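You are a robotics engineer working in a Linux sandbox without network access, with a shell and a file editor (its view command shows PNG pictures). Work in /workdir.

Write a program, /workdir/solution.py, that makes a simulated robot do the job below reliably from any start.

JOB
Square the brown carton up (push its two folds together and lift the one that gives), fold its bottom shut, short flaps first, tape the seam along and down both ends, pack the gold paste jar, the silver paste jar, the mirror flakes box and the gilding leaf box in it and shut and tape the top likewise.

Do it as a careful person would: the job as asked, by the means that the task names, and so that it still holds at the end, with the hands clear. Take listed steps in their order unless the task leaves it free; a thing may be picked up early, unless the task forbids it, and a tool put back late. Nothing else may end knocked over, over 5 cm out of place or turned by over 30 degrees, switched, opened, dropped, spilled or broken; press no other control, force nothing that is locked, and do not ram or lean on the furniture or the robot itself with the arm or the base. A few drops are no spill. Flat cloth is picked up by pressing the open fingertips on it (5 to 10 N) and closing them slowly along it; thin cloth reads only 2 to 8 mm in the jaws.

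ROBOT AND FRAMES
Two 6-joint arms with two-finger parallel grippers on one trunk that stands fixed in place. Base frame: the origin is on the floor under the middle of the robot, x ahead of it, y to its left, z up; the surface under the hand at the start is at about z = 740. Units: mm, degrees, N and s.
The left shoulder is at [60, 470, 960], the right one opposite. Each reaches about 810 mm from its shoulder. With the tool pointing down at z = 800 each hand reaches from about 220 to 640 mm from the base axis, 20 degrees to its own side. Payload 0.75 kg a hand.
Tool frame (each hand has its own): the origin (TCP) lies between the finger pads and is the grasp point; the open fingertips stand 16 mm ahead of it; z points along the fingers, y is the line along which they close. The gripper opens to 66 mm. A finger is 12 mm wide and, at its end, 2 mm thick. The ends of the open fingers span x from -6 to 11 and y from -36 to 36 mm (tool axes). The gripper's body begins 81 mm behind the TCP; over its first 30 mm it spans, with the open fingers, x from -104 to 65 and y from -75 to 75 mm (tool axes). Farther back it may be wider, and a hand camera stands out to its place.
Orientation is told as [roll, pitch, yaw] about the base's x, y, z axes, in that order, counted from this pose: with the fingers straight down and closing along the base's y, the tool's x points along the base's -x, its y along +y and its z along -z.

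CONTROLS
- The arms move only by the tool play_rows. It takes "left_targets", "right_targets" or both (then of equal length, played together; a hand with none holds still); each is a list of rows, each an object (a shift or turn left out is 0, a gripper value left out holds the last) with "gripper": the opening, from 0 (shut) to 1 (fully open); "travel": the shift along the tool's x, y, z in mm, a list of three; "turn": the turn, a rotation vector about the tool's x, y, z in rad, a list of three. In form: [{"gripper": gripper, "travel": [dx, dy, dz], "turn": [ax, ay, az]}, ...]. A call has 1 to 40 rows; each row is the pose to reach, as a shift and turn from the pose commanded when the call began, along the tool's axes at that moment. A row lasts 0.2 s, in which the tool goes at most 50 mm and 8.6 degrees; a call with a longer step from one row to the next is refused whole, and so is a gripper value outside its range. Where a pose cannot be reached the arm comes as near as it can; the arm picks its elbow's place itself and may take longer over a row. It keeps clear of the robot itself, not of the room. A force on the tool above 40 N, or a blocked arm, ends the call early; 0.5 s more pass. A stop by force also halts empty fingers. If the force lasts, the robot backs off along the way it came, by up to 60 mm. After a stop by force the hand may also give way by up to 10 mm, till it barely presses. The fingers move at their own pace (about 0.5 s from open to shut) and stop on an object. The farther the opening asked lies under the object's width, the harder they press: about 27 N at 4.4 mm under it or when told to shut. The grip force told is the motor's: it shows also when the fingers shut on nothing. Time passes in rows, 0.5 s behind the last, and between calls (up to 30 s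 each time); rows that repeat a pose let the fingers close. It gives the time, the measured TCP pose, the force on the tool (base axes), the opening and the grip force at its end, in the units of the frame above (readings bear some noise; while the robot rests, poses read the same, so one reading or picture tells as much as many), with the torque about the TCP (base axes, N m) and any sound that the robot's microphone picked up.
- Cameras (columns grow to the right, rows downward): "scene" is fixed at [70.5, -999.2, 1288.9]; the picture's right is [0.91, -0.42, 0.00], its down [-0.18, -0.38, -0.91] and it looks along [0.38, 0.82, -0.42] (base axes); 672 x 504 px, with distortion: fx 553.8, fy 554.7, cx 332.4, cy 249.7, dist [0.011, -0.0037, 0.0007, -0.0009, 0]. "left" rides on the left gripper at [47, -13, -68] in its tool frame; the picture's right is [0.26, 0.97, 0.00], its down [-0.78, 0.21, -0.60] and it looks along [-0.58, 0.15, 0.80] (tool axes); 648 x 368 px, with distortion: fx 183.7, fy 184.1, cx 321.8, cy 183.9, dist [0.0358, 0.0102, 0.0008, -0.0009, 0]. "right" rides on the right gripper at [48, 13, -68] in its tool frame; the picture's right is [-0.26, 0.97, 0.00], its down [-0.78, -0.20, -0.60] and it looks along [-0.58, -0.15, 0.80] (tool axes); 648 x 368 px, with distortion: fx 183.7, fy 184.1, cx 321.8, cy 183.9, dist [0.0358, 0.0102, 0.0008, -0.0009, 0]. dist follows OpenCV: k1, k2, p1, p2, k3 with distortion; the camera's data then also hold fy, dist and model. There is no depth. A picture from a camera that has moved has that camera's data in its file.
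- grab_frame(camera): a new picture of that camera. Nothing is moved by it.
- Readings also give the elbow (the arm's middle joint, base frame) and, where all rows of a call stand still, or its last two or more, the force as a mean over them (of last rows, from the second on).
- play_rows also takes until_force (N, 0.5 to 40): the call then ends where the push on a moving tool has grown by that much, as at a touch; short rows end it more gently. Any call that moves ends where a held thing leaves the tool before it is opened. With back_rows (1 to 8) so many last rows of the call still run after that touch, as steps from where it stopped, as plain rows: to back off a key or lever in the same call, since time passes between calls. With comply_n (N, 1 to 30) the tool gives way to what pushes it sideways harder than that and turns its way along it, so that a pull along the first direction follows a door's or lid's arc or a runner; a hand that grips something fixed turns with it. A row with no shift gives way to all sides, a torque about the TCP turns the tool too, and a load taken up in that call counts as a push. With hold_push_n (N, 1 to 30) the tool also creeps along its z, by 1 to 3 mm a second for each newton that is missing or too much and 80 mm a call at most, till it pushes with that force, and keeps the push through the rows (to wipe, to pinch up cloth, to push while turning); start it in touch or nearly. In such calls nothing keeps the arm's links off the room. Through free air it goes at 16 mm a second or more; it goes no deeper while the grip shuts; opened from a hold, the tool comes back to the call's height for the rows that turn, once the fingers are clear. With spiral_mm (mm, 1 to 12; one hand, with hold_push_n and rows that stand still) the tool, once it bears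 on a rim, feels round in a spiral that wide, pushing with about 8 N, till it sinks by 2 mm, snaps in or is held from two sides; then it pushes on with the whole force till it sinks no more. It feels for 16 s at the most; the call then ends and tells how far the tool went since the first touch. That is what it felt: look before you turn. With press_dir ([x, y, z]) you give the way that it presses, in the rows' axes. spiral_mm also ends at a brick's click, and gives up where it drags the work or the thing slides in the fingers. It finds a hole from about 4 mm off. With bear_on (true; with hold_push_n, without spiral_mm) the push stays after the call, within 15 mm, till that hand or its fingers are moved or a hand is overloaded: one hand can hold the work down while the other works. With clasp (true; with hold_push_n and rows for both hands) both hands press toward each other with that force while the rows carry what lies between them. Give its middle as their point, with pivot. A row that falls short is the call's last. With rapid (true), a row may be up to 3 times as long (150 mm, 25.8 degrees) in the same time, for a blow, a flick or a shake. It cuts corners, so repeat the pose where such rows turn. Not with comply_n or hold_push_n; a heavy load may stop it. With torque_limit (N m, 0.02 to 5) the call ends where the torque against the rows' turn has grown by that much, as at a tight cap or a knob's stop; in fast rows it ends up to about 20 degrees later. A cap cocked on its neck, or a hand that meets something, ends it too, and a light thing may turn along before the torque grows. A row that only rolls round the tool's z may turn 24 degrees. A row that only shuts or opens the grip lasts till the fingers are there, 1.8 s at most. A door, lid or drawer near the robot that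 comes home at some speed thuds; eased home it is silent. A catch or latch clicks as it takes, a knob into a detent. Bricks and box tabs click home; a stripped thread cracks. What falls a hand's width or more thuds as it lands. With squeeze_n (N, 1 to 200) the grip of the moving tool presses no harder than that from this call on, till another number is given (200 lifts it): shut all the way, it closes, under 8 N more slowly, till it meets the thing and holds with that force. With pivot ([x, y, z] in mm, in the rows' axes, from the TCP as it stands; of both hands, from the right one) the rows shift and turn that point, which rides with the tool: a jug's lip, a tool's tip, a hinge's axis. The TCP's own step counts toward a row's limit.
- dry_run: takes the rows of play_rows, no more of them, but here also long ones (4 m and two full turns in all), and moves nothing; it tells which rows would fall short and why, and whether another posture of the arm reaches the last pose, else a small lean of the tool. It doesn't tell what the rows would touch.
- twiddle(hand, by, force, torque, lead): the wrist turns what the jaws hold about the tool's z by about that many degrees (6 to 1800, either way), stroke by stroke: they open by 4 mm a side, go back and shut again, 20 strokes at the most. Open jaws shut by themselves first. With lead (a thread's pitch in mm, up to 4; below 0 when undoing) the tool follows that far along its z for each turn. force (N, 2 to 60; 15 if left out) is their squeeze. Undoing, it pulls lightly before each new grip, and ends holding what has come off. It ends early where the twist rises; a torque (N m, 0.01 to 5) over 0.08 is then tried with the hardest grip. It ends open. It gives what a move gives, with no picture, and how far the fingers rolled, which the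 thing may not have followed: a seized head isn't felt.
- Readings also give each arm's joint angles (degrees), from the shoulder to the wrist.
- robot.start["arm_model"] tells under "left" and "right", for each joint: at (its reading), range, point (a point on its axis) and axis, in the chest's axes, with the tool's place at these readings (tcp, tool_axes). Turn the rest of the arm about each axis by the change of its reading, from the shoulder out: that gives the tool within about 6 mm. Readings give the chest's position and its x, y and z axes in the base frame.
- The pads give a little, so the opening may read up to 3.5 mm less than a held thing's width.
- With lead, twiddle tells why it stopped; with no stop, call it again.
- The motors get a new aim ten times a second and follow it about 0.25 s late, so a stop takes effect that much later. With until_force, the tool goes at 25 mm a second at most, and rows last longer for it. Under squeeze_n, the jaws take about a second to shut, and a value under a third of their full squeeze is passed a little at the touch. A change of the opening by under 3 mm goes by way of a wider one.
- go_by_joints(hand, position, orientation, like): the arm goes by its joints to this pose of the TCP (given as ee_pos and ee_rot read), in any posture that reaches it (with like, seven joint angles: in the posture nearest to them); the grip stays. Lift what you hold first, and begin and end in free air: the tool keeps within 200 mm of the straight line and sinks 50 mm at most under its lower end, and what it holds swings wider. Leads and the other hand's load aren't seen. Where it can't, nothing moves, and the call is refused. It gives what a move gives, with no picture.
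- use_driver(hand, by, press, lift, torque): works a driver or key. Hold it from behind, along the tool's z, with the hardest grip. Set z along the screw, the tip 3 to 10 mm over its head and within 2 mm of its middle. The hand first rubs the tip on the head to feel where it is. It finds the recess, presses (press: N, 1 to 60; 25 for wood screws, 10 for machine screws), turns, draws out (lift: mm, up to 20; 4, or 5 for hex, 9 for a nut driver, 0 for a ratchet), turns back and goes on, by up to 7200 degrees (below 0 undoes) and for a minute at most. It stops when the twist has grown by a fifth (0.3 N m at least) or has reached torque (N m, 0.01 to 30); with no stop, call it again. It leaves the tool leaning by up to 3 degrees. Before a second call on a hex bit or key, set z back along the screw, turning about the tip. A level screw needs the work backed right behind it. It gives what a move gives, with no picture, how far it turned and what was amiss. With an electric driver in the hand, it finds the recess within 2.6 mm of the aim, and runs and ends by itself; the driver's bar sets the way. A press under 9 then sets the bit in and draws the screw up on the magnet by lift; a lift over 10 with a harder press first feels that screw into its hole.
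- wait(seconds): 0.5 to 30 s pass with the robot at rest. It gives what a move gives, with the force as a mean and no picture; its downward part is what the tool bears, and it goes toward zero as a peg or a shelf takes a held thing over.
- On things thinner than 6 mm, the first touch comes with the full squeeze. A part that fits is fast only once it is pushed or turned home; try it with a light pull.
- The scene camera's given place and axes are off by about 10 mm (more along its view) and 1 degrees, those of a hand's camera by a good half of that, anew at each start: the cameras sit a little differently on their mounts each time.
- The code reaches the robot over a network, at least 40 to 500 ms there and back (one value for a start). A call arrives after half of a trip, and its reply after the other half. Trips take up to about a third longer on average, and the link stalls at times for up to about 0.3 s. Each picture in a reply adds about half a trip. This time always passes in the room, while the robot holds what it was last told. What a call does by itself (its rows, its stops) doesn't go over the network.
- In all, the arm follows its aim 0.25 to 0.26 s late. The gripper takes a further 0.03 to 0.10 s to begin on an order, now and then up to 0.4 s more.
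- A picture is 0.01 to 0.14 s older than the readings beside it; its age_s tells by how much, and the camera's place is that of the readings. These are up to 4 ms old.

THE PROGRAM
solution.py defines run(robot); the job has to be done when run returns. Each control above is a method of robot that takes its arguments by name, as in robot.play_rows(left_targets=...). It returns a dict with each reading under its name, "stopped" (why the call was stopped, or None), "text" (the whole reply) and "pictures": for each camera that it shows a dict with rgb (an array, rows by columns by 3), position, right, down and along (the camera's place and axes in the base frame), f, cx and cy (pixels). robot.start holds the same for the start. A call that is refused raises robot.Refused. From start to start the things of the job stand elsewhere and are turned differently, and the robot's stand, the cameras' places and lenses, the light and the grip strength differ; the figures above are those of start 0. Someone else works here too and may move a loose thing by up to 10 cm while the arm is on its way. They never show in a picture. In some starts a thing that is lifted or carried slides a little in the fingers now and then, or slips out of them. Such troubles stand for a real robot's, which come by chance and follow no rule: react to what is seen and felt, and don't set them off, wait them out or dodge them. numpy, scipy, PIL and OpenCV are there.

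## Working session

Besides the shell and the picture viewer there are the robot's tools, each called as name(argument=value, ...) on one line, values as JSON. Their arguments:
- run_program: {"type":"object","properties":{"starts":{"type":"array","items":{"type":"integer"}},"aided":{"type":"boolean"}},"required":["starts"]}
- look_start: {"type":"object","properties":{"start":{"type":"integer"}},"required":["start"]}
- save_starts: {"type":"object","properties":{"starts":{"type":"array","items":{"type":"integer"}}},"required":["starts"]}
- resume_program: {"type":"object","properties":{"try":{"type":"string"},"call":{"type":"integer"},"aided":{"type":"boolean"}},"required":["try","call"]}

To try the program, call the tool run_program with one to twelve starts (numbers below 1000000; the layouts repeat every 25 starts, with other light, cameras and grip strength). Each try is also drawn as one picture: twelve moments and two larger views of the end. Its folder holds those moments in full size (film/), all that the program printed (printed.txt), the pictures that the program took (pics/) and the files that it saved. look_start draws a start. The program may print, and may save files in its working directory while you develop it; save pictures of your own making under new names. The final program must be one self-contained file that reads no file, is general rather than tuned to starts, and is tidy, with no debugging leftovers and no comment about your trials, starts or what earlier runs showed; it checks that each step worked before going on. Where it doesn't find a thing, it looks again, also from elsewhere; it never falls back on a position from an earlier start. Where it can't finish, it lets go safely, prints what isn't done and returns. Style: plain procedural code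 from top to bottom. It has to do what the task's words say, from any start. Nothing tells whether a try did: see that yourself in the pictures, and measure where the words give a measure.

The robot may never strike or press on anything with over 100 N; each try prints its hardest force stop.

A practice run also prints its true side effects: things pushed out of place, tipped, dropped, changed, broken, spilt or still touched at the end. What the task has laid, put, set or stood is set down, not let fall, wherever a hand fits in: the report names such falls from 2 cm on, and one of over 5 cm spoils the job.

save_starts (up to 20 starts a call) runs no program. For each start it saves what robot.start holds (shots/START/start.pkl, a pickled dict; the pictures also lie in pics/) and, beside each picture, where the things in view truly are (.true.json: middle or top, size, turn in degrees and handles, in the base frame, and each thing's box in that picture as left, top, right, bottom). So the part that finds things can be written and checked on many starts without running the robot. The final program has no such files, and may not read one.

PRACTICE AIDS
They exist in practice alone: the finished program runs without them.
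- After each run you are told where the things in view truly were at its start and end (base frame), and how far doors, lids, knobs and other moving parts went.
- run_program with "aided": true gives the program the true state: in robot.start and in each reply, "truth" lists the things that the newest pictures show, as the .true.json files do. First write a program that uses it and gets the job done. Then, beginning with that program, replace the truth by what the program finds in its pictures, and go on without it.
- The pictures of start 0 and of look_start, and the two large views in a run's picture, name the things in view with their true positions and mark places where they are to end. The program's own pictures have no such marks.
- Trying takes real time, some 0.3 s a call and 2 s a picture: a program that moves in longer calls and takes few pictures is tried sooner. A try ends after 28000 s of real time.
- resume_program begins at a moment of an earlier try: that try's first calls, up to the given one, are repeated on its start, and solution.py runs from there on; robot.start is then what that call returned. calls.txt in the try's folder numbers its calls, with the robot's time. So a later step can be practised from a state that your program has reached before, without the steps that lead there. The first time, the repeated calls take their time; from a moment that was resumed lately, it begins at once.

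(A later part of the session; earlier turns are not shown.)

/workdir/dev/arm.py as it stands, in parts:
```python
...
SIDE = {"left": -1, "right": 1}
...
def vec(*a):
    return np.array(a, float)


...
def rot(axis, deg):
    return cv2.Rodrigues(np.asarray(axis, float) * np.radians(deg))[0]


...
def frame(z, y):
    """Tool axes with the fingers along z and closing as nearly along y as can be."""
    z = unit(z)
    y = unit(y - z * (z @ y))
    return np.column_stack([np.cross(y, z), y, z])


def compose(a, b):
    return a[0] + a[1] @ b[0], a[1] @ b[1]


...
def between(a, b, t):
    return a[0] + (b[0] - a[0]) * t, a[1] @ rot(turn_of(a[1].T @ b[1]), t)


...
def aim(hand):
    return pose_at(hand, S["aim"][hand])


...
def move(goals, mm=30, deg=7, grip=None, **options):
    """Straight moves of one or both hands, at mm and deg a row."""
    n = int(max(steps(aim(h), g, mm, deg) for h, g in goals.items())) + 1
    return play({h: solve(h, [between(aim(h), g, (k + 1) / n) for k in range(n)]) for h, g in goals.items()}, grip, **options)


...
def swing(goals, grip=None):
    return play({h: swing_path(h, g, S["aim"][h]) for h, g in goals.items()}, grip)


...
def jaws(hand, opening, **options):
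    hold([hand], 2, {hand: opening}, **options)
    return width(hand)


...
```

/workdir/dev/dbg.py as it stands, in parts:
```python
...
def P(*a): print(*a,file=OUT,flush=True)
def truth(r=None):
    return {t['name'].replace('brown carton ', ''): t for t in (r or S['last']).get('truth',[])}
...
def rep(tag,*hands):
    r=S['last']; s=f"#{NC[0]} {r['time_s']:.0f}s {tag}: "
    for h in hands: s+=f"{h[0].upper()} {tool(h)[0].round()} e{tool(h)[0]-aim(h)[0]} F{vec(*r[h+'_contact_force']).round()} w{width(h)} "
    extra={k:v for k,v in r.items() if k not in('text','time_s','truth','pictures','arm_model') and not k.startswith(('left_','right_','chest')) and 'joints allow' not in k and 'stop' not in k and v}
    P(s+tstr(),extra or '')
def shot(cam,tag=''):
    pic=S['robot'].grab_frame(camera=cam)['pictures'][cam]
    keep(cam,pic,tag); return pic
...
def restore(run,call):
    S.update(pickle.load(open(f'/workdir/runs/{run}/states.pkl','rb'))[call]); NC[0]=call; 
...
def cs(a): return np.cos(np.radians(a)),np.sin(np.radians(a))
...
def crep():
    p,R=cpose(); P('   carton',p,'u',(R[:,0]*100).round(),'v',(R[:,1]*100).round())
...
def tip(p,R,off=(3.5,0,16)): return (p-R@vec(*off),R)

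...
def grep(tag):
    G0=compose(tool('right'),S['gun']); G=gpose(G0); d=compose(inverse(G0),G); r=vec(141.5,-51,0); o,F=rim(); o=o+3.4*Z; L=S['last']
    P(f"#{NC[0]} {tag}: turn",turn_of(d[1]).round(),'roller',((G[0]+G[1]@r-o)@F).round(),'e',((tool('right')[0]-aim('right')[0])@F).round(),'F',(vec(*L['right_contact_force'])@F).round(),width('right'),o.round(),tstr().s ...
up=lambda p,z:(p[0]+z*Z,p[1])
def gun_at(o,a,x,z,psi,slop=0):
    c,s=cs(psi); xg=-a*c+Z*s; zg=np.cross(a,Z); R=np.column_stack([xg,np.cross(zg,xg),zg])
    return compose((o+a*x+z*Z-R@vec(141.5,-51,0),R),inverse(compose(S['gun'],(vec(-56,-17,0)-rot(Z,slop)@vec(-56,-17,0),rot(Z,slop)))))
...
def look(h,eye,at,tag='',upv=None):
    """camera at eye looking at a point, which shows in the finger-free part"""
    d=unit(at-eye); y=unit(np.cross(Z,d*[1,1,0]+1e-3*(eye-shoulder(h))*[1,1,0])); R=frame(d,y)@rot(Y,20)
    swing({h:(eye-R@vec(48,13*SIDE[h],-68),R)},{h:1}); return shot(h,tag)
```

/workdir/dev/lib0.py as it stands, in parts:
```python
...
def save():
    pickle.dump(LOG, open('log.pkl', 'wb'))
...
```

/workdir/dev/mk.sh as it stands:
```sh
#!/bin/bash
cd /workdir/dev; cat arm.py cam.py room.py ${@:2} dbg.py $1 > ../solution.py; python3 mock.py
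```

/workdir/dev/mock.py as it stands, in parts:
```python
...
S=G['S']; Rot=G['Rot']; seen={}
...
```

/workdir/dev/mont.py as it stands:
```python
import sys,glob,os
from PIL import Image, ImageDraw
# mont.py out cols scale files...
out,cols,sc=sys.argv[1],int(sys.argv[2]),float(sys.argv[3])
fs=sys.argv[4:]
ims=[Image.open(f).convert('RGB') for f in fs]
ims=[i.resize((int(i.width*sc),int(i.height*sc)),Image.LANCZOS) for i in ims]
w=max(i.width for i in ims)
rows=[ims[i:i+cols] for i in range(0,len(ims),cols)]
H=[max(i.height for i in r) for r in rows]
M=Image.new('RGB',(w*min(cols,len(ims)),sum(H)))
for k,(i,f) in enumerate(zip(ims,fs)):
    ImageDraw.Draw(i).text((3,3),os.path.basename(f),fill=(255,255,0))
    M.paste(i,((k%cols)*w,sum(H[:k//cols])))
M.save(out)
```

resume_program(try="029_start7", call=177, aided=true)

```text
start 7: the program ran to its end; ended at 408 s after 3 calls; force stops 0; side effects: kit gun is still touched; picture: runs/030_start7/film.png
truly, at the start (base frame, mm): brown carton middle [355.0, -29.0, 742.0], turned -97.0 degrees; gold paste jar middle [338.0, 167.0, 758.0], turned 19.0 degrees; brown carton inside top [315.0, -24.0, 813.0], turned -97.0 degrees; silver paste jar middle [446.0, 137.0, 758.0], turned -123.0 degrees; mirror flakes box middle [610.0, 169.0, 757.0], turned 85.0 degrees; gilding leaf box middle [431.0, 245.0, 754.0], turned -179.0 degrees; brown carton left wall middle [358.0, 1.0, 748.0], turned to 2.0 degrees (shut 90.0, open 0.0); brown carton left bottom flap middle [281.0, 10.0, 748.0], turned to 0.0 degrees (shut 90.0, open 0.0); brown carton front bottom flap middle [274.0, -19.0, 742.0], turned to 0.0 degrees (shut 90.0, open 0.0); brown carton left top flap middle [435.0, -8.0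, 748.0], turned to 0.0 degrees (shut 90.0, open 0.0); brown carton front top flap middle [435.0, -38.0, 742.0], turned to 0.0 degrees (shut 90.0, open 0.0); brown carton back wall middle [338.0, -167.0, 751.0], turned to 178.0 degrees (shut 90.0, open 0.0); brown carton back bottom flap middle [257.0, -158.0, 751.0], turned to 0.0 degrees (shut 90.0, open 0.0); brown carton back top flap middle [419.0, -177.0, 751.0], turned to 0.0 degrees (shut 90.0, open 0.0)
truly, at the end (base frame, mm): brown carton middle [371.0, -187.0, 856.0], turned -45.0 degrees; gold paste jar middle [519.0, 256.0, 758.0], turned 19.0 degrees; brown carton inside top [421.0, -136.0, 896.0], turned -45.0 degrees; silver paste jar middle [589.0, 261.0, 758.0], turned -123.0 degrees; mirror flakes box middle [610.0, 169.0, 757.0], turned 85.0 degrees; gilding leaf box middle [431.0, 245.0, 754.0], turned -179.0 degrees; red tape gun middle [298.0, -4.0, 1007.0], turned -72.0 degrees; brown carton left bottom flap middle [375.0, -90.0, 898.0], turned to 90.0 degrees (shut 90.0, open 0.0); brown carton back bottom flap middle [448.0, -111.0, 902.0], turned to 90.3 degrees (shut 90.0, open 0.0); brown carton left wall middle [350.0, -65.0, 856.0], turned to 89.3 degrees (shut 90.0, open 0.0); brown carton back wall middle [473.0, -86.0, 856.0], turned to 90.7 degrees (shut 90.0, open 0.0); brown carton front bottom flap middle [396.0, -162.0, 902.0], turned to 90.2 degrees (shut 90.0, open 0.0); brown carton left top flap middle [350.0, -65.0, 779.0], turned to 0.0 degrees (shut 90.0, open 0.0); brown carton back top flap middle [470.0, -89.0, 775.0], turned to 6.1 degrees (shut 90.0, open 0.0); brown carton front top flap middle [368.0, -189.0, 775.0], turned to -5.5 degrees (shut 90.0, open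 0.0); brown carton right top flap middle [494.0, -208.0, 779.0], turned to -0.0 degrees (shut 90.0, open 0.0)
truly, parts that move: brown carton left wall turns from 90 (shut) to 0 (open) degrees: 2 at the start, 2 to 89.3 on the way, 89.3 at the end; brown carton left bottom flap turns from 90 (shut) to 0 (open) degrees: 0 at the start, 0 to 90 on the way, 90 at the end; brown carton front bottom flap turns from 90 (shut) to 0 (open) degrees: 0 at the start, 0 to 90.3 on the way, 90.2 at the end; brown carton left top flap turns from 90 (shut) to 0 (open) degrees: 0 at the start, 0 to 0 on the way, 0 at the end; brown carton front top flap turns from 90 (shut) to 0 (open) degrees: 0 at the start, -6.1 to 0 on the way, -5.5 at the end; brown carton back wall turns from 90 (shut) to 0 (open) degrees: 178 at the start, 90.7 to 178 on the way, 90.7 at the end; brown carton back bottom flap turns from 90 (shut) to 0 (open) degrees: 0 at the start, 0 to 90.3 on the way, 90.3 at the end; brown carton back top flap turns from 90 (shut) to 0 (open) degrees: 0 at the start, 0 to 11.8 on the way, 6.1 at the end
EXC
```

```bash
cd /workdir; cut -c1-300 runs/030_start7/out.txt; python3 dev/mont.py v/a.png 2 1 runs/030_start7/s1*png
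```

```text
Traceback (most recent call last):
  File "solution.py", line 441, in run
    try: experiment()
         ~~~~~~~~~~^^
  File "solution.py", line 563, in experiment
    look('left',o+vec(10,190,60),o-a*90); look('left',o+vec(50,90,130),o); grep('x')
                                          ~~~~^^^^^^^^^^^^^^^^^^^^^^^^^^^
  File "solution.py", line 558, in look
    swing({h:(eye-R@vec(48,13*SIDE[h],-68),R)},{h:1}); return shot(h,tag)
    ~~~~~^^^^^^^^^^^^^^^^^^^^^^^^^^^^^^^^^^^^^^^^^^^^
  File "solution.py", line 253, in swing
    return play({h: swing_path(h, g, S["aim"][h]) for h, g in goals.items()}, grip)
                    ~~~~~~~~~~^^^^^^^^^^^^^^^^^^^
  File "solution.py", line 240, in swing_path
    raise Trouble(f"the {hand} hand can't reach {np.round(goal[0])}")
<run_path>.Trouble: the left hand can't reach [ 468. -103.  980.]

real 4 calls 180
```

View /workdir/v/a.png

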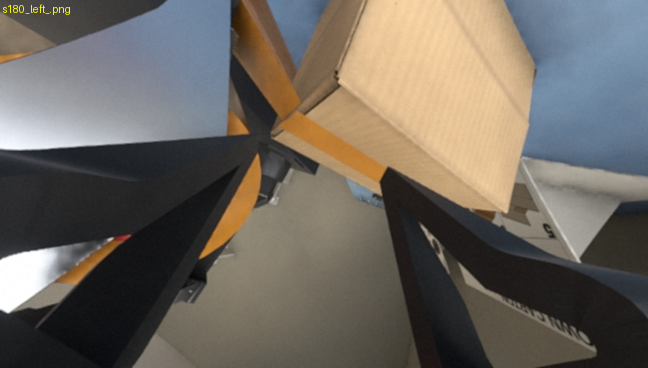

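```bash
cd /workdir/dev; cat > e23.py <<'E'
def experiment():
    restore('029_start7',162); B=('left','right'); h='right'
    o,F=vec(410,-114,905.3),rot(Z,-50); a,b=F[:,0],F[:,1]; g=lambda *k:{h:gun_at(o,a,*k)}
    move(g(-122,8,-145,-3),mm=4); grep('out'); move(g(-126,-5,-145,-3),mm=4); move(g(-121,-16,-145,-3),mm=4); grep('corner')
    move(g(-113,-24,-145,-6),mm=3,push={h:5*a}); grep('wall'); move(g(-113,-45,-145,-6),mm=4); grep('wall'); move(g(-113,-68,-145,-6),mm=4); grep('wall')
    for psi in(-135,-130,-125,-120,-112):
        move(g(-113-max(0,psi+132)*.44,-68,psi,-6),mm=8,deg=2); grep(f'cut{psi}')
        if S['last'].get('heard'): break
    move(g(-135,-68,psi,-6),mm=6,push={h:0*Z}); grep('away')
    move({'left':(aim('left')[0]+vec(0,30,30),aim('left')[1])},push={'left':0*Z})
    look('left',o+vec(-10,200,20),o-a*100-Z*30)
E
./mk.sh e23.py
```

```text
EXC
for h, g in goals.items()}, grip, **options)
                    ~~~~~^^^^^^^^^^^^^^^^^^^^^^^^^^^^^^^^^^^^^^^^^^^^^^^^^^^^^^^^
  File "/workdir/solution.py", line 225, in solve
    raise Trouble(f"the {hand} hand can't reach {np.round(pose[0])} {q}")
Trouble: the right hand can't reach [ 249.  100. 1066.] None

real 0 calls 162
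```

resume_program(try="029_start7", call=162, aided=true)

```text
start 7: the program ran to its end; ended at 386 s after 0 calls; force stops 0; side effects: kit carton back bottom is still touched; kit gun is still touched; picture: runs/031_start7/film.png
truly, at the start (base frame, mm): brown carton middle [355.0, -29.0, 742.0], turned -97.0 degrees; gold paste jar middle [338.0, 167.0, 758.0], turned 19.0 degrees; brown carton inside top [315.0, -24.0, 813.0], turned -97.0 degrees; silver paste jar middle [446.0, 137.0, 758.0], turned -123.0 degrees; mirror flakes box middle [610.0, 169.0, 757.0], turned 85.0 degrees; gilding leaf box middle [431.0, 245.0, 754.0], turned -179.0 degrees; brown carton left wall middle [358.0, 1.0, 748.0], turned to 2.0 degrees (shut 90.0, open 0.0); brown carton left bottom flap middle [281.0, 10.0, 748.0], turned to 0.0 degrees (shut 90.0, open 0.0); brown carton front bottom flap middle [274.0, -19.0, 742.0], turned to 0.0 degrees (shut 90.0, open 0.0); brown carton left top flap middle [435.0, -8.0, 748.0], turned to 0.0 degrees (shut 90.0, open 0.0); brown carton front top flap middle [435.0, -38.0, 742.0], turned to 0.0 degrees (shut 90.0, open 0.0); brown carton back wall middle [338.0, -167.0, 751.0], turned to 178.0 degrees (shut 90.0, open 0.0); brown carton back bottom flap middle [257.0, -158.0, 751.0], turned to 0.0 degrees (shut 90.0, open 0.0); brown carton back top flap middle [419.0, -177.0, 751.0], turned to 0.0 degrees (shut 90.0, open 0.0)
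truly, at the end (base frame, mm): brown carton middle [355.0, -160.0, 856.0], turned -50.0 degrees; gold paste jar middle [519.0, 256.0, 758.0], turned 19.0 degrees; brown carton inside top [409.0, -114.0, 896.0], turned -50.0 degrees; silver paste jar middle [589.0, 261.0, 758.0], turned -123.0 degrees; mirror flakes box middle [610.0, 169.0, 757.0], turned 85.0 degrees; gilding leaf box middle [431.0, 245.0, 754.0], turned -179.0 degrees; brown carton back bottom flap middle [438.0, -91.0, 901.0], turned to 90.3 degrees (shut 90.0, open 0.0); brown carton back wall middle [465.0, -68.0, 856.0], turned to 90.7 degrees (shut 90.0, open 0.0); brown carton left bottom flap middle [367.0, -64.0, 898.0], turned to 90.0 degrees (shut 90.0, open 0.0); red tape gun middle [295.0, 16.0, 1047.0], turned -49.0 degrees; brown carton front bottom flap middle [382.0, -137.0, 902.0], turned to 90.3 degrees (shut 90.0, open 0.0); brown carton left wall middle [344.0, -37.0, 856.0], turned to 89.3 degrees (shut 90.0, open 0.0); brown carton back top flap middle [461.0, -72.0, 775.0], turned to 8.1 degrees (shut 90.0, open 0.0); brown carton left top flap middle [344.0, -37.0, 779.0], turned to 0.0 degrees (shut 90.0, open 0.0); brown carton front top flap middle [352.0, -163.0, 775.0], turned to -5.6 degrees (shut 90.0, open 0.0)
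truly, parts that move: brown carton left wall turns from 90 (shut) to 0 (open) degrees: 2 at the start, 2 to 89.3 on the way, 89.3 at the end; brown carton left bottom flap turns from 90 (shut) to 0 (open) degrees: 0 at the start, 0 to 90 on the way, 90 at the end; brown carton front bottom flap turns from 90 (shut) to 0 (open) degrees: 0 at the start, 0 to 90.3 on the way, 90.3 at the end; brown carton left top flap turns from 90 (shut) to 0 (open) degrees: 0 at the start, 0 to 0 on the way, 0 at the end; brown carton front top flap turns from 90 (shut) to 0 (open) degrees: 0 at the start, -5.6 to 0 on the way, -5.6 at the end; brown carton back wall turns from 90 (shut) to 0 (open) degrees: 178 at the start, 90.7 to 178 on the way, 90.7 at the end; brown carton back bottom flap turns from 90 (shut) to 0 (open) degrees: 0 at the start, 0 to 90.3 on the way, 90.3 at the end; brown carton back top flap turns from 90 (shut) to 0 (open) degrees: 0 at the start, 0 to 8.1 on the way, 8.1 at the end
EXC
```

```bash
cd /workdir; cut -c1-300 runs/031_start7/out.txt; python3 dev/mont.py v/a.png 2 1 runs/031_start7/s1*png
```

```text
Traceback (most recent call last):
  File "solution.py", line 441, in run
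    try: experiment()
         ~~~~~~~~~~^^
  File "solution.py", line 562, in experiment
    move(g(-122,8,-145,-3),mm=4); grep('out'); move(g(-126,-5,-145,-3),mm=4); move(g(-121,-16,-145,-3),mm=4); grep('corner')
    ~~~~^^^^^^^^^^^^^^^^^^^^^^^^
  File "solution.py", line 233, in move
    return play({h: solve(h, [between(aim(h), g, (k + 1) / n) for k in range(n)]) for h, g in goals.items()}, grip, **options)
                    ~~~~~^^^^^^^^^^^^^^^^^^^^^^^^^^^^^^^^^^^^^^^^^^^^^^^^^^^^^^^^
  File "solution.py", line 225, in solve
    raise Trouble(f"the {hand} hand can't reach {np.round(pose[0])} {q}")
<run_path>.Trouble: the right hand can't reach [ 249.  100. 1066.] None

real 0 calls 162Traceback (most recent call last):
  File "/workdir/dev/mont.py", line 6, in <module>
    ims=[Image.open(f).convert('RGB') for f in fs]
         ~~~~~~~~~~^^^
    fp = builtins.open(filename, "rb")
FileNotFoundError: [Errno 2] No such file or directory: 'runs/031_start7/s1*png'
```

View /workdir/v/a.png

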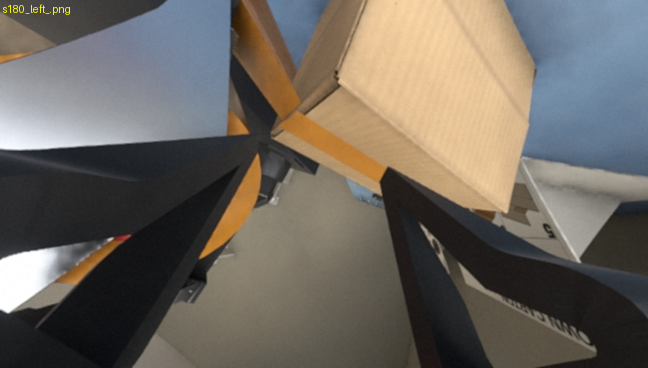

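```bash
cd /workdir/dev; sed -i 's/g(-122,8,-145,-3)/g(-122,8,-140,-3)/; s/g(-126,-5,-145,-3)/g(-126,-5,-141,-3)/; s/g(-121,-16,-145,-3)/g(-121,-16,-143,-3)/; s/,-145,-6/,-143,-6/g' e23.py; ./mk.sh e23.py
```

```text
mock ok
```

resume_program(try="029_start7", call=162, aided=true)

```text
start 7: the program ran to its end; ended at 407 s after 15 calls; force stops 0; side effects: kit carton back bottom is still touched; kit gun is still touched; picture: runs/032_start7/film.png
truly, at the start (base frame, mm): brown carton middle [355.0, -29.0, 742.0], turned -97.0 degrees; gold paste jar middle [338.0, 167.0, 758.0], turned 19.0 degrees; brown carton inside top [315.0, -24.0, 813.0], turned -97.0 degrees; silver paste jar middle [446.0, 137.0, 758.0], turned -123.0 degrees; mirror flakes box middle [610.0, 169.0, 757.0], turned 85.0 degrees; gilding leaf box middle [431.0, 245.0, 754.0], turned -179.0 degrees; brown carton left wall middle [358.0, 1.0, 748.0], turned to 2.0 degrees (shut 90.0, open 0.0); brown carton left bottom flap middle [281.0, 10.0, 748.0], turned to 0.0 degrees (shut 90.0, open 0.0); brown carton front bottom flap middle [274.0, -19.0, 742.0], turned to 0.0 degrees (shut 90.0, open 0.0); brown carton left top flap middle [435.0, -8.0, 748.0], turned to 0.0 degrees (shut 90.0, open 0.0); brown carton front top flap middle [435.0, -38.0, 742.0], turned to 0.0 degrees (shut 90.0, open 0.0); brown carton back wall middle [338.0, -167.0, 751.0], turned to 178.0 degrees (shut 90.0, open 0.0); brown carton back bottom flap middle [257.0, -158.0, 751.0], turned to 0.0 degrees (shut 90.0, open 0.0); brown carton back top flap middle [419.0, -177.0, 751.0], turned to 0.0 degrees (shut 90.0, open 0.0)
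truly, at the end (base frame, mm): brown carton middle [368.0, -167.0, 856.0], turned -44.0 degrees; gold paste jar middle [519.0, 256.0, 758.0], turned 19.0 degrees; brown carton inside top [417.0, -115.0, 896.0], turned -44.0 degrees; silver paste jar middle [589.0, 261.0, 758.0], turned -123.0 degrees; mirror flakes box middle [610.0, 169.0, 757.0], turned 85.0 degrees; gilding leaf box middle [431.0, 245.0, 754.0], turned -179.0 degrees; red tape gun middle [313.0, -5.0, 984.0], turned -50.0 degrees; brown carton left bottom flap middle [370.0, -70.0, 898.0], turned to 90.0 degrees (shut 90.0, open 0.0); brown carton left wall middle [345.0, -45.0, 856.0], turned to 89.3 degrees (shut 90.0, open 0.0); brown carton back bottom flap middle [444.0, -90.0, 902.0], turned to 90.3 degrees (shut 90.0, open 0.0); brown carton back wall middle [468.0, -64.0, 856.0], turned to 90.7 degrees (shut 90.0, open 0.0); brown carton front bottom flap middle [392.0, -141.0, 902.0], turned to 90.2 degrees (shut 90.0, open 0.0); brown carton left top flap middle [345.0, -45.0, 779.0], turned to 0.0 degrees (shut 90.0, open 0.0); brown carton back top flap middle [466.0, -67.0, 775.0], turned to 5.0 degrees (shut 90.0, open 0.0); brown carton front top flap middle [365.0, -169.0, 775.0], turned to -5.4 degrees (shut 90.0, open 0.0)
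truly, parts that move: brown carton left wall turns from 90 (shut) to 0 (open) degrees: 2 at the start, 2 to 89.3 on the way, 89.3 at the end; brown carton left bottom flap turns from 90 (shut) to 0 (open) degrees: 0 at the start, 0 to 90 on the way, 90 at the end; brown carton front bottom flap turns from 90 (shut) to 0 (open) degrees: 0 at the start, 0 to 90.3 on the way, 90.2 at the end; brown carton left top flap turns from 90 (shut) to 0 (open) degrees: 0 at the start, 0 to 0 on the way, 0 at the end; brown carton front top flap turns from 90 (shut) to 0 (open) degrees: 0 at the start, -5.9 to 0 on the way, -5.4 at the end; brown carton back wall turns from 90 (shut) to 0 (open) degrees: 178 at the start, 90.7 to 178 on the way, 90.7 at the end; brown carton back bottom flap turns from 90 (shut) to 0 (open) degrees: 0 at the start, 0 to 90.3 on the way, 90.3 at the end; brown carton back top flap turns from 90 (shut) to 0 (open) degrees: 0 at the start, 0 to 9.1 on the way, 5 at the end
```

```bash
cd /workdir; cut -c1-300 runs/032_start7/out.txt; python3 dev/mont.py v/a.png 2 1 runs/032_start7/s1*png
```

```text
#163 out: turn [ 0.  1. -2.] roller [-122.    2.    6.] e [-0. -0. -1.] F [ 7. -5. -5.] 21.6 [ 410. -114.  905.] l90,f90,b90 T:l0,f-6,b8   
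#165 corner: turn [ 1.  1. -3.] roller [-122.    1.  -17.] e [-1. -1.  2.] F [-6.  5. -6.] 21.6 [ 410. -114.  905.] l90,f90,b90 T:l0,f-6,b8   
#166 wall: turn [ 2.  1. -6.] roller [-118.    4.  -28.] e [-0.  0.  3.] F [-20.  12.  -2.] 22.3 [ 410. -114.  905.] l90,f90,b90 T:l0,f-6,b8  rip 
#167 wall: turn [ 1.  0. -6.] roller [-118.    3.  -45.] e [ 0. -0.  8.] F [-17.  10.  -1.] 22.3 [ 410. -114.  905.] l90,f90,b90 T:l0,f-6,b8  rip 
#168 wall: turn [ 2.  0. -6.] roller [-117.    3.  -73.] e [-0.  0.  3.] F [-7.  2.  1.] 22.3 [ 411. -114.  905.] l90,f90,b90 T:l0,f-6,b9   
#169 cut-135: turn [ 3.  0. -7.] roller [-119.    1.  -76.] e [ 1.  1. -1.] F [-16.  13.  -4.] 22.3 [ 411. -114.  905.] l90,f90,b90 T:l0,f-6,b9   
#170 cut-130: turn [ 3. -1. -7.] roller [-121.    1.  -70.] e [-1. -1.  5.] F [-16.  10.  -2.] 22.3 [ 411. -114.  905.] l90,f90,b90 T:l0,f-6,b9   
#171 cut-125: turn [ 3. -0. -6.] roller [-126.    2.  -68.] e [-4. -1.  6.] F [-15.   9.  -1.] 22.3 [ 411. -114.  905.] l90,f90,b90 T:l0,f-6,b9   
#172 cut-120: turn [ 3. -1. -7.] roller [-133.    2.  -66.] e [-5. -2.  9.] F [-15.   9.   1.] 22.3 [ 411. -114.  905.] l90,f90,b90 T:l0,f-6,b9   
#173 cut-112: turn [ 4. -0. -7.] roller [-139.    6.  -60.] e [-7. -2. 14.] F [-14.   8.   5.] 22.3 [ 411. -114.  905.] l90,f90,b90 T:l0,f-6,b9   
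#174 away: turn [ 5. -1. -7.] roller [-146.    1.  -69.] e [-5. -1.  3.] F [ 6. -9. -5.] 22.3 [ 411. -114.  905.] l90,f90,b90 T:l0,f-6,b9   
real 31 calls 177
```

View /workdir/v/a.png

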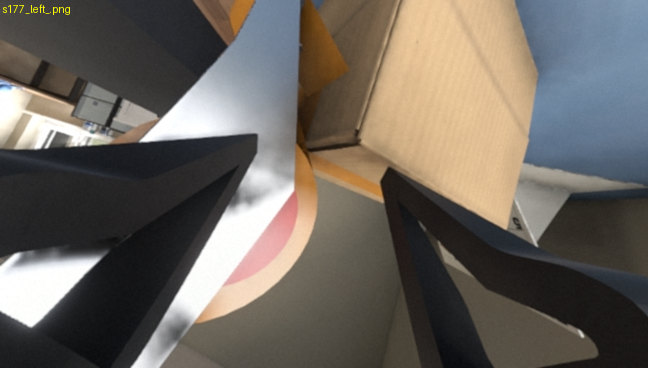

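```bash
cd /workdir/dev; cat > crop.py <<'E'
import sys
from PIL import Image
# crop.py scale (file x0 y0 x1 y1 rot)...
sc=float(sys.argv[1]); a=sys.argv[2:]; ims=[]
for i in range(0,len(a),6):
    im=Image.open(a[i]).convert('RGB').crop(tuple(map(int,a[i+1:i+5]))); im=im.resize((int(im.width*sc),int(im.height*sc)),Image.LANCZOS).rotate(int(a[i+5]),expand=True); ims.append(im)
M=Image.new('RGB',(sum(i.width for i in ims),max(i.height for i in ims))); x=0
for i in ims: M.paste(i,(x,0)); x+=i.width
M.save('/workdir/v/a.png')
E
cat > e24.py <<'E'
def experiment():
    restore('032_start7',177); B=('left','right'); h='right'
    o,F=vec(410,-114,905.3),rot(Z,-50); a,b=F[:,0],F[:,1]; g=lambda *k:{h:gun_at(o,a,*k)}
    move(g(-146,-68,-135,-3),mm=8); grep('back')
    look('left',o-a*165+b*150-Z*25,o-a*115-Z*55); move(g(-170,-60,-125,-3),mm=8); grep('back'); shot('left')
E
./mk.sh e24.py
```

```text
mock ok
```

resume_program(try="032_start7", call=177, aided=true)

```text
start 7: the program ran to its end; ended at 413 s after 5 calls; force stops 0; side effects: kit carton back bottom is still touched; kit gun is still touched; picture: runs/033_start7/film.png
truly, at the start (base frame, mm): brown carton middle [355.0, -29.0, 742.0], turned -97.0 degrees; gold paste jar middle [338.0, 167.0, 758.0], turned 19.0 degrees; brown carton inside top [315.0, -24.0, 813.0], turned -97.0 degrees; silver paste jar middle [446.0, 137.0, 758.0], turned -123.0 degrees; mirror flakes box middle [610.0, 169.0, 757.0], turned 85.0 degrees; gilding leaf box middle [431.0, 245.0, 754.0], turned -179.0 degrees; brown carton left wall middle [358.0, 1.0, 748.0], turned to 2.0 degrees (shut 90.0, open 0.0); brown carton left bottom flap middle [281.0, 10.0, 748.0], turned to 0.0 degrees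 (shut 90.0, open 0.0); brown carton front bottom flap middle [274.0, -19.0, 742.0], turned to 0.0 degrees (shut 90.0, open 0.0); brown carton left top flap middle [435.0, -8.0, 748.0], turned to 0.0 degrees (shut 90.0, open 0.0); brown carton front top flap middle [435.0, -38.0, 742.0], turned to 0.0 degrees (shut 90.0, open 0.0); brown carton back wall middle [338.0, -167.0, 751.0], turned to 178.0 degrees (shut 90.0, open 0.0); brown carton back bottom flap middle [257.0, -158.0, 751.0], turned to 0.0 degrees (shut 90.0, open 0.0); brown carton back top flap middle [419.0, -177.0, 751.0], turned to 0.0 degrees (shut 90.0, open 0.0)
truly, at the end (base frame, mm): brown carton middle [383.0, -150.0, 859.0], turned -43.0 degrees; gold paste jar middle [519.0, 256.0, 758.0], turned 19.0 degrees; silver paste jar middle [589.0, 261.0, 758.0], turned -123.0 degrees; mirror flakes box middle [610.0, 169.0, 757.0], turned 85.0 degrees; gilding leaf box middle [431.0, 245.0, 754.0], turned -179.0 degrees; brown carton left bottom flap middle [386.0, -52.0, 898.0], turned to 89.9 degrees (shut 90.0, open 0.0); brown carton left wall middle [359.0, -29.0, 856.0], turned to 89.3 degrees (shut 90.0, open 0.0); red tape gun middle [271.0, 46.0, 984.0], turned -50.0 degrees; brown carton back bottom flap middle [459.0, -71.0, 899.0], turned to 90.2 degrees (shut 90.0, open 0.0); brown carton back wall middle [482.0, -47.0, 852.0], turned to 90.7 degrees (shut 90.0, open 0.0); brown carton front bottom flap middle [409.0, -123.0, 903.0], turned to 90.2 degrees (shut 90.0, open 0.0); brown carton left top flap middle [356.0, -31.0, 778.0], turned to 0.0 degrees (shut 90.0, open 0.0); brown carton back top flap middle [472.0, -58.0, 773.0], turned to 18.3 degrees (shut 90.0, open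 0.0); brown carton front top flap middle [378.0, -156.0, 779.0], turned to -5.2 degrees (shut 90.0, open 0.0); brown carton right top flap middle [504.0, -172.0, 779.0], turned to -0.0 degrees (shut 90.0, open 0.0)
truly, parts that move: brown carton left wall turns from 90 (shut) to 0 (open) degrees: 2 at the start, 2 to 89.3 on the way, 89.3 at the end; brown carton left bottom flap turns from 90 (shut) to 0 (open) degrees: 0 at the start, 0 to 90 on the way, 89.9 at the end; brown carton front bottom flap turns from 90 (shut) to 0 (open) degrees: 0 at the start, 0 to 90.3 on the way, 90.2 at the end; brown carton left top flap turns from 90 (shut) to 0 (open) degrees: 0 at the start, 0 to 0 on the way, 0 at the end; brown carton front top flap turns from 90 (shut) to 0 (open) degrees: 0 at the start, -5.9 to 0 on the way, -5.2 at the end; brown carton back wall turns from 90 (shut) to 0 (open) degrees: 178 at the start, 90.7 to 178 on the way, 90.7 at the end; brown carton back bottom flap turns from 90 (shut) to 0 (open) degrees: 0 at the start, 0 to 90.3 on the way, 90.2 at the end; brown carton back top flap turns from 90 (shut) to 0 (open) degrees: 0 at the start, 0 to 18.3 on the way, 18.3 at the end
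```

```bash
cd /workdir; cut -c1-300 runs/033_start7/out.txt; set -- runs/033_start7/s1*png; python3 dev/crop.py 1.8 $1 150 0 500 330 180 $2 150 0 500 330 180
```

```text
#178 back: turn [ 4. -1. -6.] roller [-162.   13.  -79.] e [-1. -0. -1.] F [ 12. -13.  -6.] 22.0 [ 417. -115.  906.] l90,f90,b90 T:l0,f-5,b5   
#181 back: turn [ 4. -1. -6.] roller [-187.   -8.  -68.] e [-1.  0. -0.] F [-13.  14.  -2.] 22.0 [434. -97. 905.] l90,f90,b90 T:l0,r-0,f-5,b18   
real 9 calls 182
```

View /workdir/v/a.png

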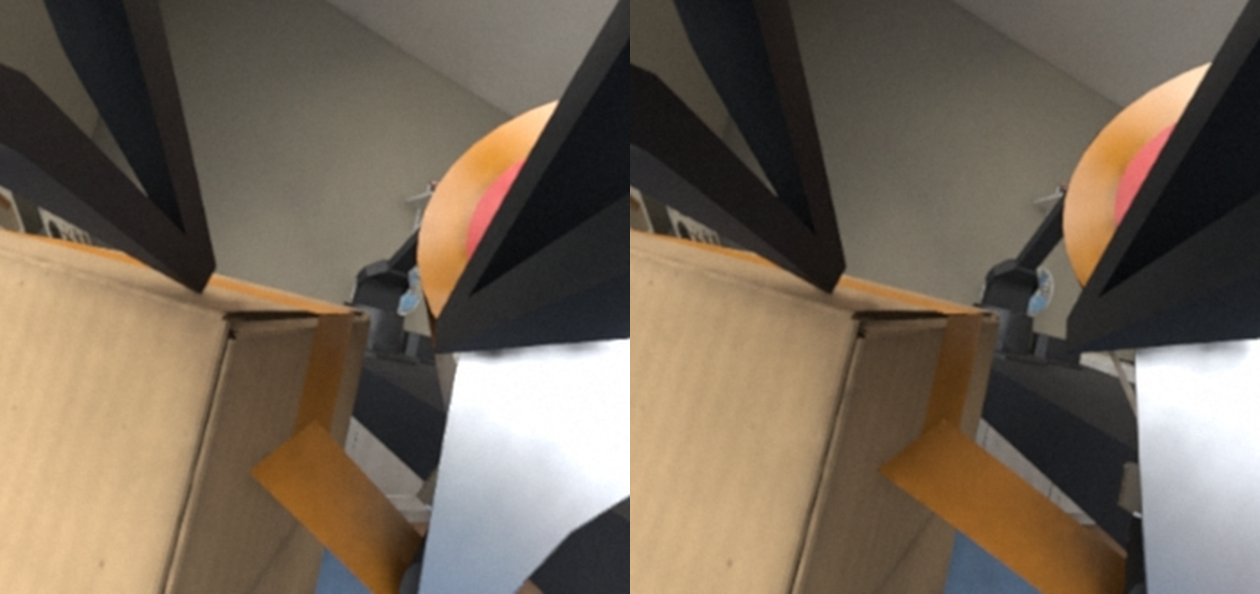

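```bash
cd /workdir/dev
cat > e25.py <<'E'
def experiment():
    restore('029_start7',158); B=('left','right'); h='right'
    o,F=vec(409,-115,905.3),rot(Z,-50); a,b=F[:,0],F[:,1]; g=lambda *k:{h:gun_at(o,a,*k)}
    move(g(-85,11,-95,6),mm=10,deg=3); grep('-95'); move(g(-85,11,-75,-6),mm=10,deg=3); grep('-75')
    for psi in(-60,-52,-46,-40,-34,-28,-20,-10):
        move(g(-85,11+max(0,psi+42)*.44,psi,-6),mm=10,deg=3); grep(f'cut{psi}')
        if psi in(-52,-34,-10): shot('scene')
    move(g(-85,70,-50,0),mm=10,push={h:0*Z}); grep('away'); shot('scene')
E
./mk.sh e25.py
```

```text
mock ok
```

resume_program(try="029_start7", call=158, aided=true)

```text
start 7: the program ran to its end; ended at 399 s after 15 calls; force stops 0; side effects: kit carton back bottom is still touched; kit gun is still touched; picture: runs/034_start7/film.png
truly, at the start (base frame, mm): brown carton middle [355.0, -29.0, 742.0], turned -97.0 degrees; gold paste jar middle [338.0, 167.0, 758.0], turned 19.0 degrees; brown carton inside top [315.0, -24.0, 813.0], turned -97.0 degrees; silver paste jar middle [446.0, 137.0, 758.0], turned -123.0 degrees; mirror flakes box middle [610.0, 169.0, 757.0], turned 85.0 degrees; gilding leaf box middle [431.0, 245.0, 754.0], turned -179.0 degrees; brown carton left wall middle [358.0, 1.0, 748.0], turned to 2.0 degrees (shut 90.0, open 0.0); brown carton left bottom flap middle [281.0, 10.0, 748.0], turned to 0.0 degrees (shut 90.0, open 0.0); brown carton front bottom flap middle [274.0, -19.0, 742.0], turned to 0.0 degrees (shut 90.0, open 0.0); brown carton left top flap middle [435.0, -8.0, 748.0], turned to 0.0 degrees (shut 90.0, open 0.0); brown carton front top flap middle [435.0, -38.0, 742.0], turned to 0.0 degrees (shut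 90.0, open 0.0); brown carton back wall middle [338.0, -167.0, 751.0], turned to 178.0 degrees (shut 90.0, open 0.0); brown carton back bottom flap middle [257.0, -158.0, 751.0], turned to 0.0 degrees (shut 90.0, open 0.0); brown carton back top flap middle [419.0, -177.0, 751.0], turned to 0.0 degrees (shut 90.0, open 0.0)
truly, at the end (base frame, mm): brown carton middle [355.0, -147.0, 856.0], turned -50.0 degrees; gold paste jar middle [519.0, 256.0, 758.0], turned 19.0 degrees; brown carton inside top [410.0, -100.0, 894.0], turned -50.0 degrees; silver paste jar middle [589.0, 261.0, 758.0], turned -123.0 degrees; mirror flakes box middle [610.0, 169.0, 757.0], turned 85.0 degrees; gilding leaf box middle [431.0, 245.0, 754.0], turned -179.0 degrees; brown carton back bottom flap middle [439.0, -78.0, 900.0], turned to 90.3 degrees (shut 90.0, open 0.0); brown carton back wall middle [466.0, -55.0, 854.0], turned to 90.7 degrees (shut 90.0, open 0.0); brown carton right bottom flap middle [454.0, -151.0, 897.0], turned to 90.0 degrees (shut 90.0, open 0.0); brown carton left bottom flap middle [368.0, -50.0, 897.0], turned to 90.0 degrees (shut 90.0, open 0.0); brown carton front bottom flap middle [383.0, -123.0, 901.0], turned to 90.3 degrees (shut 90.0, open 0.0); red tape gun middle [437.0, -152.0, 1050.0], turned 133.0 degrees; brown carton right wall middle [476.0, -179.0, 855.0], turned to 89.3 degrees (shut 90.0, open 0.0); brown carton left wall middle [345.0, -23.0, 855.0], turned to 89.3 degrees (shut 90.0, open 0.0); brown carton left top flap middle [344.0, -24.0, 777.0], turned to 1.3 degrees (shut 90.0, open 0.0); brown carton front top flap middle [351.0, -150.0, 775.0], turned to -7.0 degrees (shut 90.0, open 0.0)
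truly, parts that move: brown carton left wall turns from 90 (shut) to 0 (open) degrees: 2 at the start, 2 to 89.3 on the way, 89.3 at the end; brown carton left bottom flap turns from 90 (shut) to 0 (open) degrees: 0 at the start, 0 to 90.1 on the way, 90 at the end; brown carton front bottom flap turns from 90 (shut) to 0 (open) degrees: 0 at the start, 0 to 90.3 on the way, 90.3 at the end; brown carton left top flap turns from 90 (shut) to 0 (open) degrees: 0 at the start, 0 to 2.7 on the way, 1.3 at the end; brown carton front top flap turns from 90 (shut) to 0 (open) degrees: 0 at the start, -15.3 to 0 on the way, -7 at the end; brown carton back wall turns from 90 (shut) to 0 (open) degrees: 178 at the start, 90.7 to 178 on the way, 90.7 at the end; brown carton back bottom flap turns from 90 (shut) to 0 (open) degrees: 0 at the start, 0 to 90.4 on the way, 90.3 at the end; brown carton back top flap turns from 90 (shut) to 0 (open) degrees: 0 at the start, 0 to 12.8 on the way, 12.8 at the end
```

```bash
cd /workdir; cut -c1-300 runs/034_start7/out.txt; python3 dev/crop.py 2 $(for f in runs/034_start7/s1*png; do echo $f 290 130 450 280 0; done)
```

```text
#159 -95: turn [-16.  -3.   1.] roller [-93. -22.  14.] e [1. 1. 0.] F [-2.  9.  6.] 22.0 [ 410. -114.  905.] l90,f90,b90 T:l0,f-6,b8  rip 
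#160 -75: turn [ 5.  0. -5.] roller [-88.   4.  10.] e [-2. -0. -2.] F [-1.  7.  2.] 22.0 [ 410. -114.  905.] l90,f90,b90 T:l0,f-6,b8   
#161 cut-60: turn [-0. -1. -5.] roller [-85.  -6.  11.] e [ 0. -1. -0.] F [1. 1. 4.] 22.0 [ 411. -113.  905.] l90,f90,b90 T:l0,f-7,b9   
#162 cut-52: turn [-0. -1. -5.] roller [-83.  -5.  12.] e [ 1. -1.  0.] F [2. 1. 5.] 22.0 [ 411. -113.  905.] l90,f90,b90 T:l0,f-7,b10  rip 
#164 cut-46: turn [-0. -2. -5.] roller [-83.  -7.  18.] e [1. 1. 8.] F [2. 1. 9.] 22.0 [ 412. -112.  905.] l90,f90,b90 T:l0,f-7,b10   
#165 cut-40: turn [ 1. -3. -5.] roller [-80.  -4.  31.] e [ 5.  2. 19.] F [ 5.  3. 16.] 22.0 [ 413. -111.  905.] l90,f90,b90 T:l0,f-8,b12   
#166 cut-34: turn [ 1. -5. -6.] roller [-76.  -5.  45.] e [10.  3. 28.] F [ 8.  4. 21.] 22.0 [ 415. -110.  904.] l90,f90,b90 T:l0,f-9,b13   
#168 cut-28: turn [ 2. -5. -7.] roller [-70.  -4.  60.] e [17.  4. 35.] F [ 9.  3. 24.] 22.3 [ 416. -109.  904.] l90,f90,b90 T:l0,f-11   
#169 cut-20: turn [ 3. -7. -7.] roller [-60.  -4.  79.] e [25.  5. 48.] F [13.  2. 30.] 22.3 [ 417. -108.  904.] l90,f90,b90 T:l0,f-12   
#170 cut-10: turn [  3.  -6. -11.] roller [-50.  -9. 109.] e [24.  7. 44.] F [ 6. -3. 26.] 29.9 [414. -98. 902.] l90,f90,b90 T:l3,f-15  snap 
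#172 away: turn [-1. -2. -1.] roller [-75. -18.  73.] e [ 0. -1. -2.] F [ 0.  1. -8.] 21.6 [ 411. -101.  904.] l90,f90,b90 T:l1,f-7   
real 29 calls 173
```

View /workdir/v/a.png

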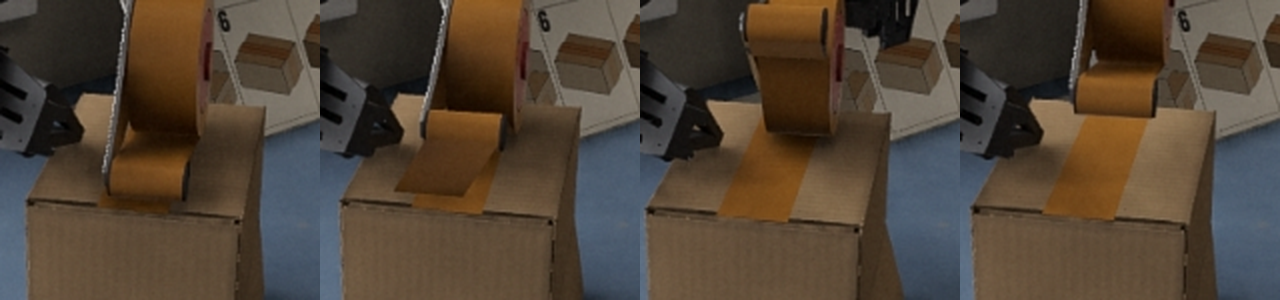

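```bash
cd /workdir/dev; cat > e26.py <<'E'
def experiment():
    restore('032_start7',167); B=('left','right'); h='right'
    o,F=vec(410,-114,905.3),rot(Z,-50); a,b=F[:,0],F[:,1]; g=lambda *k:{h:gun_at(o,a,*k)}
    for psi in(-135,-128,-120,-112,-104,-96):
        move(g(-114-max(0,psi+132)*.3,-41,psi,-6),mm=10,deg=3); grep(f'cut{psi}')
        if 'snap' in str(S['last'].get('heard')): break
    else:
        for x,z,psi in((-135,-45,-96),(-150,-50,-80),(-160,-50,-60),(-170,-40,-40)):
            move(g(x,z,psi,-3),mm=10,deg=3,push={h:0*Z}); grep(f'air{psi}')
            if 'snap' in str(S['last'].get('heard')): break
    shot('scene')
E
./mk.sh e26.py
```

```text
mock ok
```

resume_program(try="032_start7", call=167, aided=true)

```text
start 7: the program ran to its end; ended at 397 s after 3 calls; force stops 0; side effects: kit carton back bottom is still touched; kit gun is still touched; picture: runs/035_start7/film.png
truly, at the start (base frame, mm): brown carton middle [355.0, -29.0, 742.0], turned -97.0 degrees; gold paste jar middle [338.0, 167.0, 758.0], turned 19.0 degrees; brown carton inside top [315.0, -24.0, 813.0], turned -97.0 degrees; silver paste jar middle [446.0, 137.0, 758.0], turned -123.0 degrees; mirror flakes box middle [610.0, 169.0, 757.0], turned 85.0 degrees; gilding leaf box middle [431.0, 245.0, 754.0], turned -179.0 degrees; brown carton left wall middle [358.0, 1.0, 748.0], turned to 2.0 degrees (shut 90.0, open 0.0); brown carton left bottom flap middle [281.0, 10.0, 748.0], turned to 0.0 degrees (shut 90.0, open 0.0); brown carton front bottom flap middle [274.0, -19.0, 742.0], turned to 0.0 degrees (shut 90.0, open 0.0); brown carton left top flap middle [435.0, -8.0, 748.0], turned to 0.0 degrees (shut 90.0, open 0.0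); brown carton front top flap middle [435.0, -38.0, 742.0], turned to 0.0 degrees (shut 90.0, open 0.0); brown carton back wall middle [338.0, -167.0, 751.0], turned to 178.0 degrees (shut 90.0, open 0.0); brown carton back bottom flap middle [257.0, -158.0, 751.0], turned to 0.0 degrees (shut 90.0, open 0.0); brown carton back top flap middle [419.0, -177.0, 751.0], turned to 0.0 degrees (shut 90.0, open 0.0)
truly, at the end (base frame, mm): brown carton middle [355.0, -160.0, 856.0], turned -50.0 degrees; gold paste jar middle [519.0, 256.0, 758.0], turned 19.0 degrees; silver paste jar middle [589.0, 261.0, 758.0], turned -123.0 degrees; mirror flakes box middle [610.0, 169.0, 757.0], turned 85.0 degrees; gilding leaf box middle [431.0, 245.0, 754.0], turned -179.0 degrees; brown carton back bottom flap middle [439.0, -91.0, 901.0], turned to 90.3 degrees (shut 90.0, open 0.0); brown carton back wall middle [466.0, -68.0, 856.0], turned to 90.7 degrees (shut 90.0, open 0.0); brown carton left bottom flap middle [367.0, -64.0, 898.0], turned to 90.0 degrees (shut 90.0, open 0.0); red tape gun middle [303.0, 8.0, 1002.0], turned -50.0 degrees; brown carton front bottom flap middle [383.0, -137.0, 902.0], turned to 90.2 degrees (shut 90.0, open 0.0); brown carton left wall middle [345.0, -36.0, 856.0], turned to 89.3 degrees (shut 90.0, open 0.0); brown carton back top flap middle [461.0, -72.0, 775.0], turned to 8.6 degrees (shut 90.0, open 0.0); brown carton left top flap middle [344.0, -37.0, 779.0], turned to 0.0 degrees (shut 90.0, open 0.0); brown carton front top flap middle [352.0, -162.0, 775.0], turned to -5.6 degrees (shut 90.0, open 0.0)
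truly, parts that move: brown carton left wall turns from 90 (shut) to 0 (open) degrees: 2 at the start, 2 to 89.3 on the way, 89.3 at the end; brown carton left bottom flap turns from 90 (shut) to 0 (open) degrees: 0 at the start, 0 to 90 on the way, 90 at the end; brown carton front bottom flap turns from 90 (shut) to 0 (open) degrees: 0 at the start, 0 to 90.3 on the way, 90.2 at the end; brown carton left top flap turns from 90 (shut) to 0 (open) degrees: 0 at the start, 0 to 0 on the way, 0 at the end; brown carton front top flap turns from 90 (shut) to 0 (open) degrees: 0 at the start, -5.6 to 0 on the way, -5.6 at the end; brown carton back wall turns from 90 (shut) to 0 (open) degrees: 178 at the start, 90.7 to 178 on the way, 90.7 at the end; brown carton back bottom flap turns from 90 (shut) to 0 (open) degrees: 0 at the start, 0 to 90.3 on the way, 90.3 at the end; brown carton back top flap turns from 90 (shut) to 0 (open) degrees: 0 at the start, 0 to 8.6 on the way, 8.6 at the end
```

```bash
cd /workdir; cut -c1-300 runs/035_start7/out.txt; python3 dev/crop.py 2 $(for f in runs/035_start7/s1*png; do echo $f 250 130 500 350 0; done)
```

```text
#168 cut-135: turn [ 3. -0. -7.] roller [-119.    1.  -49.] e [ 2.  1. -1.] F [-17.  13.  -3.] 22.3 [ 411. -114.  905.] l90,f90,b90 T:l0,f-6,b9   
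#169 cut-128: turn [ 3.  0. -7.] roller [-121.    2.  -47.] e [ 1.  1. -0.] F [-15.  12.  -4.] 22.3 [ 411. -114.  905.] l90,f90,b90 T:l0,f-6,b9  snap 
real 5 calls 170
```

View /workdir/v/a.png

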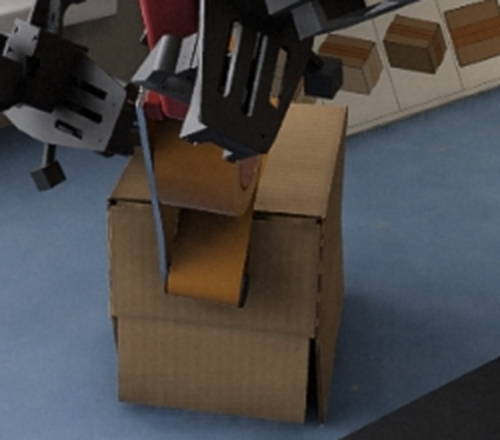

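```bash
cd /workdir/dev
cat > e27.py <<'E'
def experiment():
    restore('035_start7',170); B=('left','right'); h='right'
    o,F=vec(410,-114,905.3),rot(Z,-50); a,b=F[:,0],F[:,1]; g=lambda *k:{h:gun_at(o,a,*k)}
    move(g(-145,-41,-125,-3),mm=8,push={h:0*Z}); move(g(-140,50,-100,0)); grep('away'); shot('scene')
    G=S['home']; c,s=cs(39); gr=tip(vec(-56,-17,-24),frame(vec(s,0,-c),-Y))
    move({h:(aim(h)[0]+vec(0,-250,0),aim(h)[1])}); swing({h:up(compose(G,gr),150)}); grep('over')
    move({h:up(compose(G,gr),40)}); S['load'][h]=(.2,S['load'][h][1]); move({h:compose(G,gr)},mm=5); grep('down'); S['load'][h]=(0,np.zeros(3)); jaws(h,.8); move({h:up(compose(G,gr),150)}); P(truth().get('red tape gun'))
    move({'left':(aim('left')[0]+vec(0,30,50),aim('left')[1])},push={'left':0*Z})
    look(h,o+a*190-b*110+Z*40,o+a*100-Z*20)
    move({h:up(aim(h),70)})
    def at(o,F,z):
        return {k:tip(o+F@vec(20*SIDE[k],-55*SIDE[k],z),frame(Y*SIDE[k]*.6+.3*X-Z*.75,-X*SIDE[k])) for k in B}
    swing(at(o,F,50),{k:0 for k in B}); move(at(o,F,8)); move(at(o,F,2),mm=2,push={k:-8*Z for k in B}); crep()
    E=(vec(385,-20,905.3),rot(Z,-10)); move(at(*between((o,F),E,.5),2),mm=7); move(at(*E,2),mm=7); rep('dragged',*B); crep()
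    move(at(*E,60),push={k:0*Z for k in B}); crep()
E
./mk.sh e27.py
```

```text
  call 176 right joint jump 22 [-16.  -2. 151.  96.  23.  51.]
  call 179 right joint jump 21 [-16.  -2. 151.  99.  23.  47.]
mock ok
```

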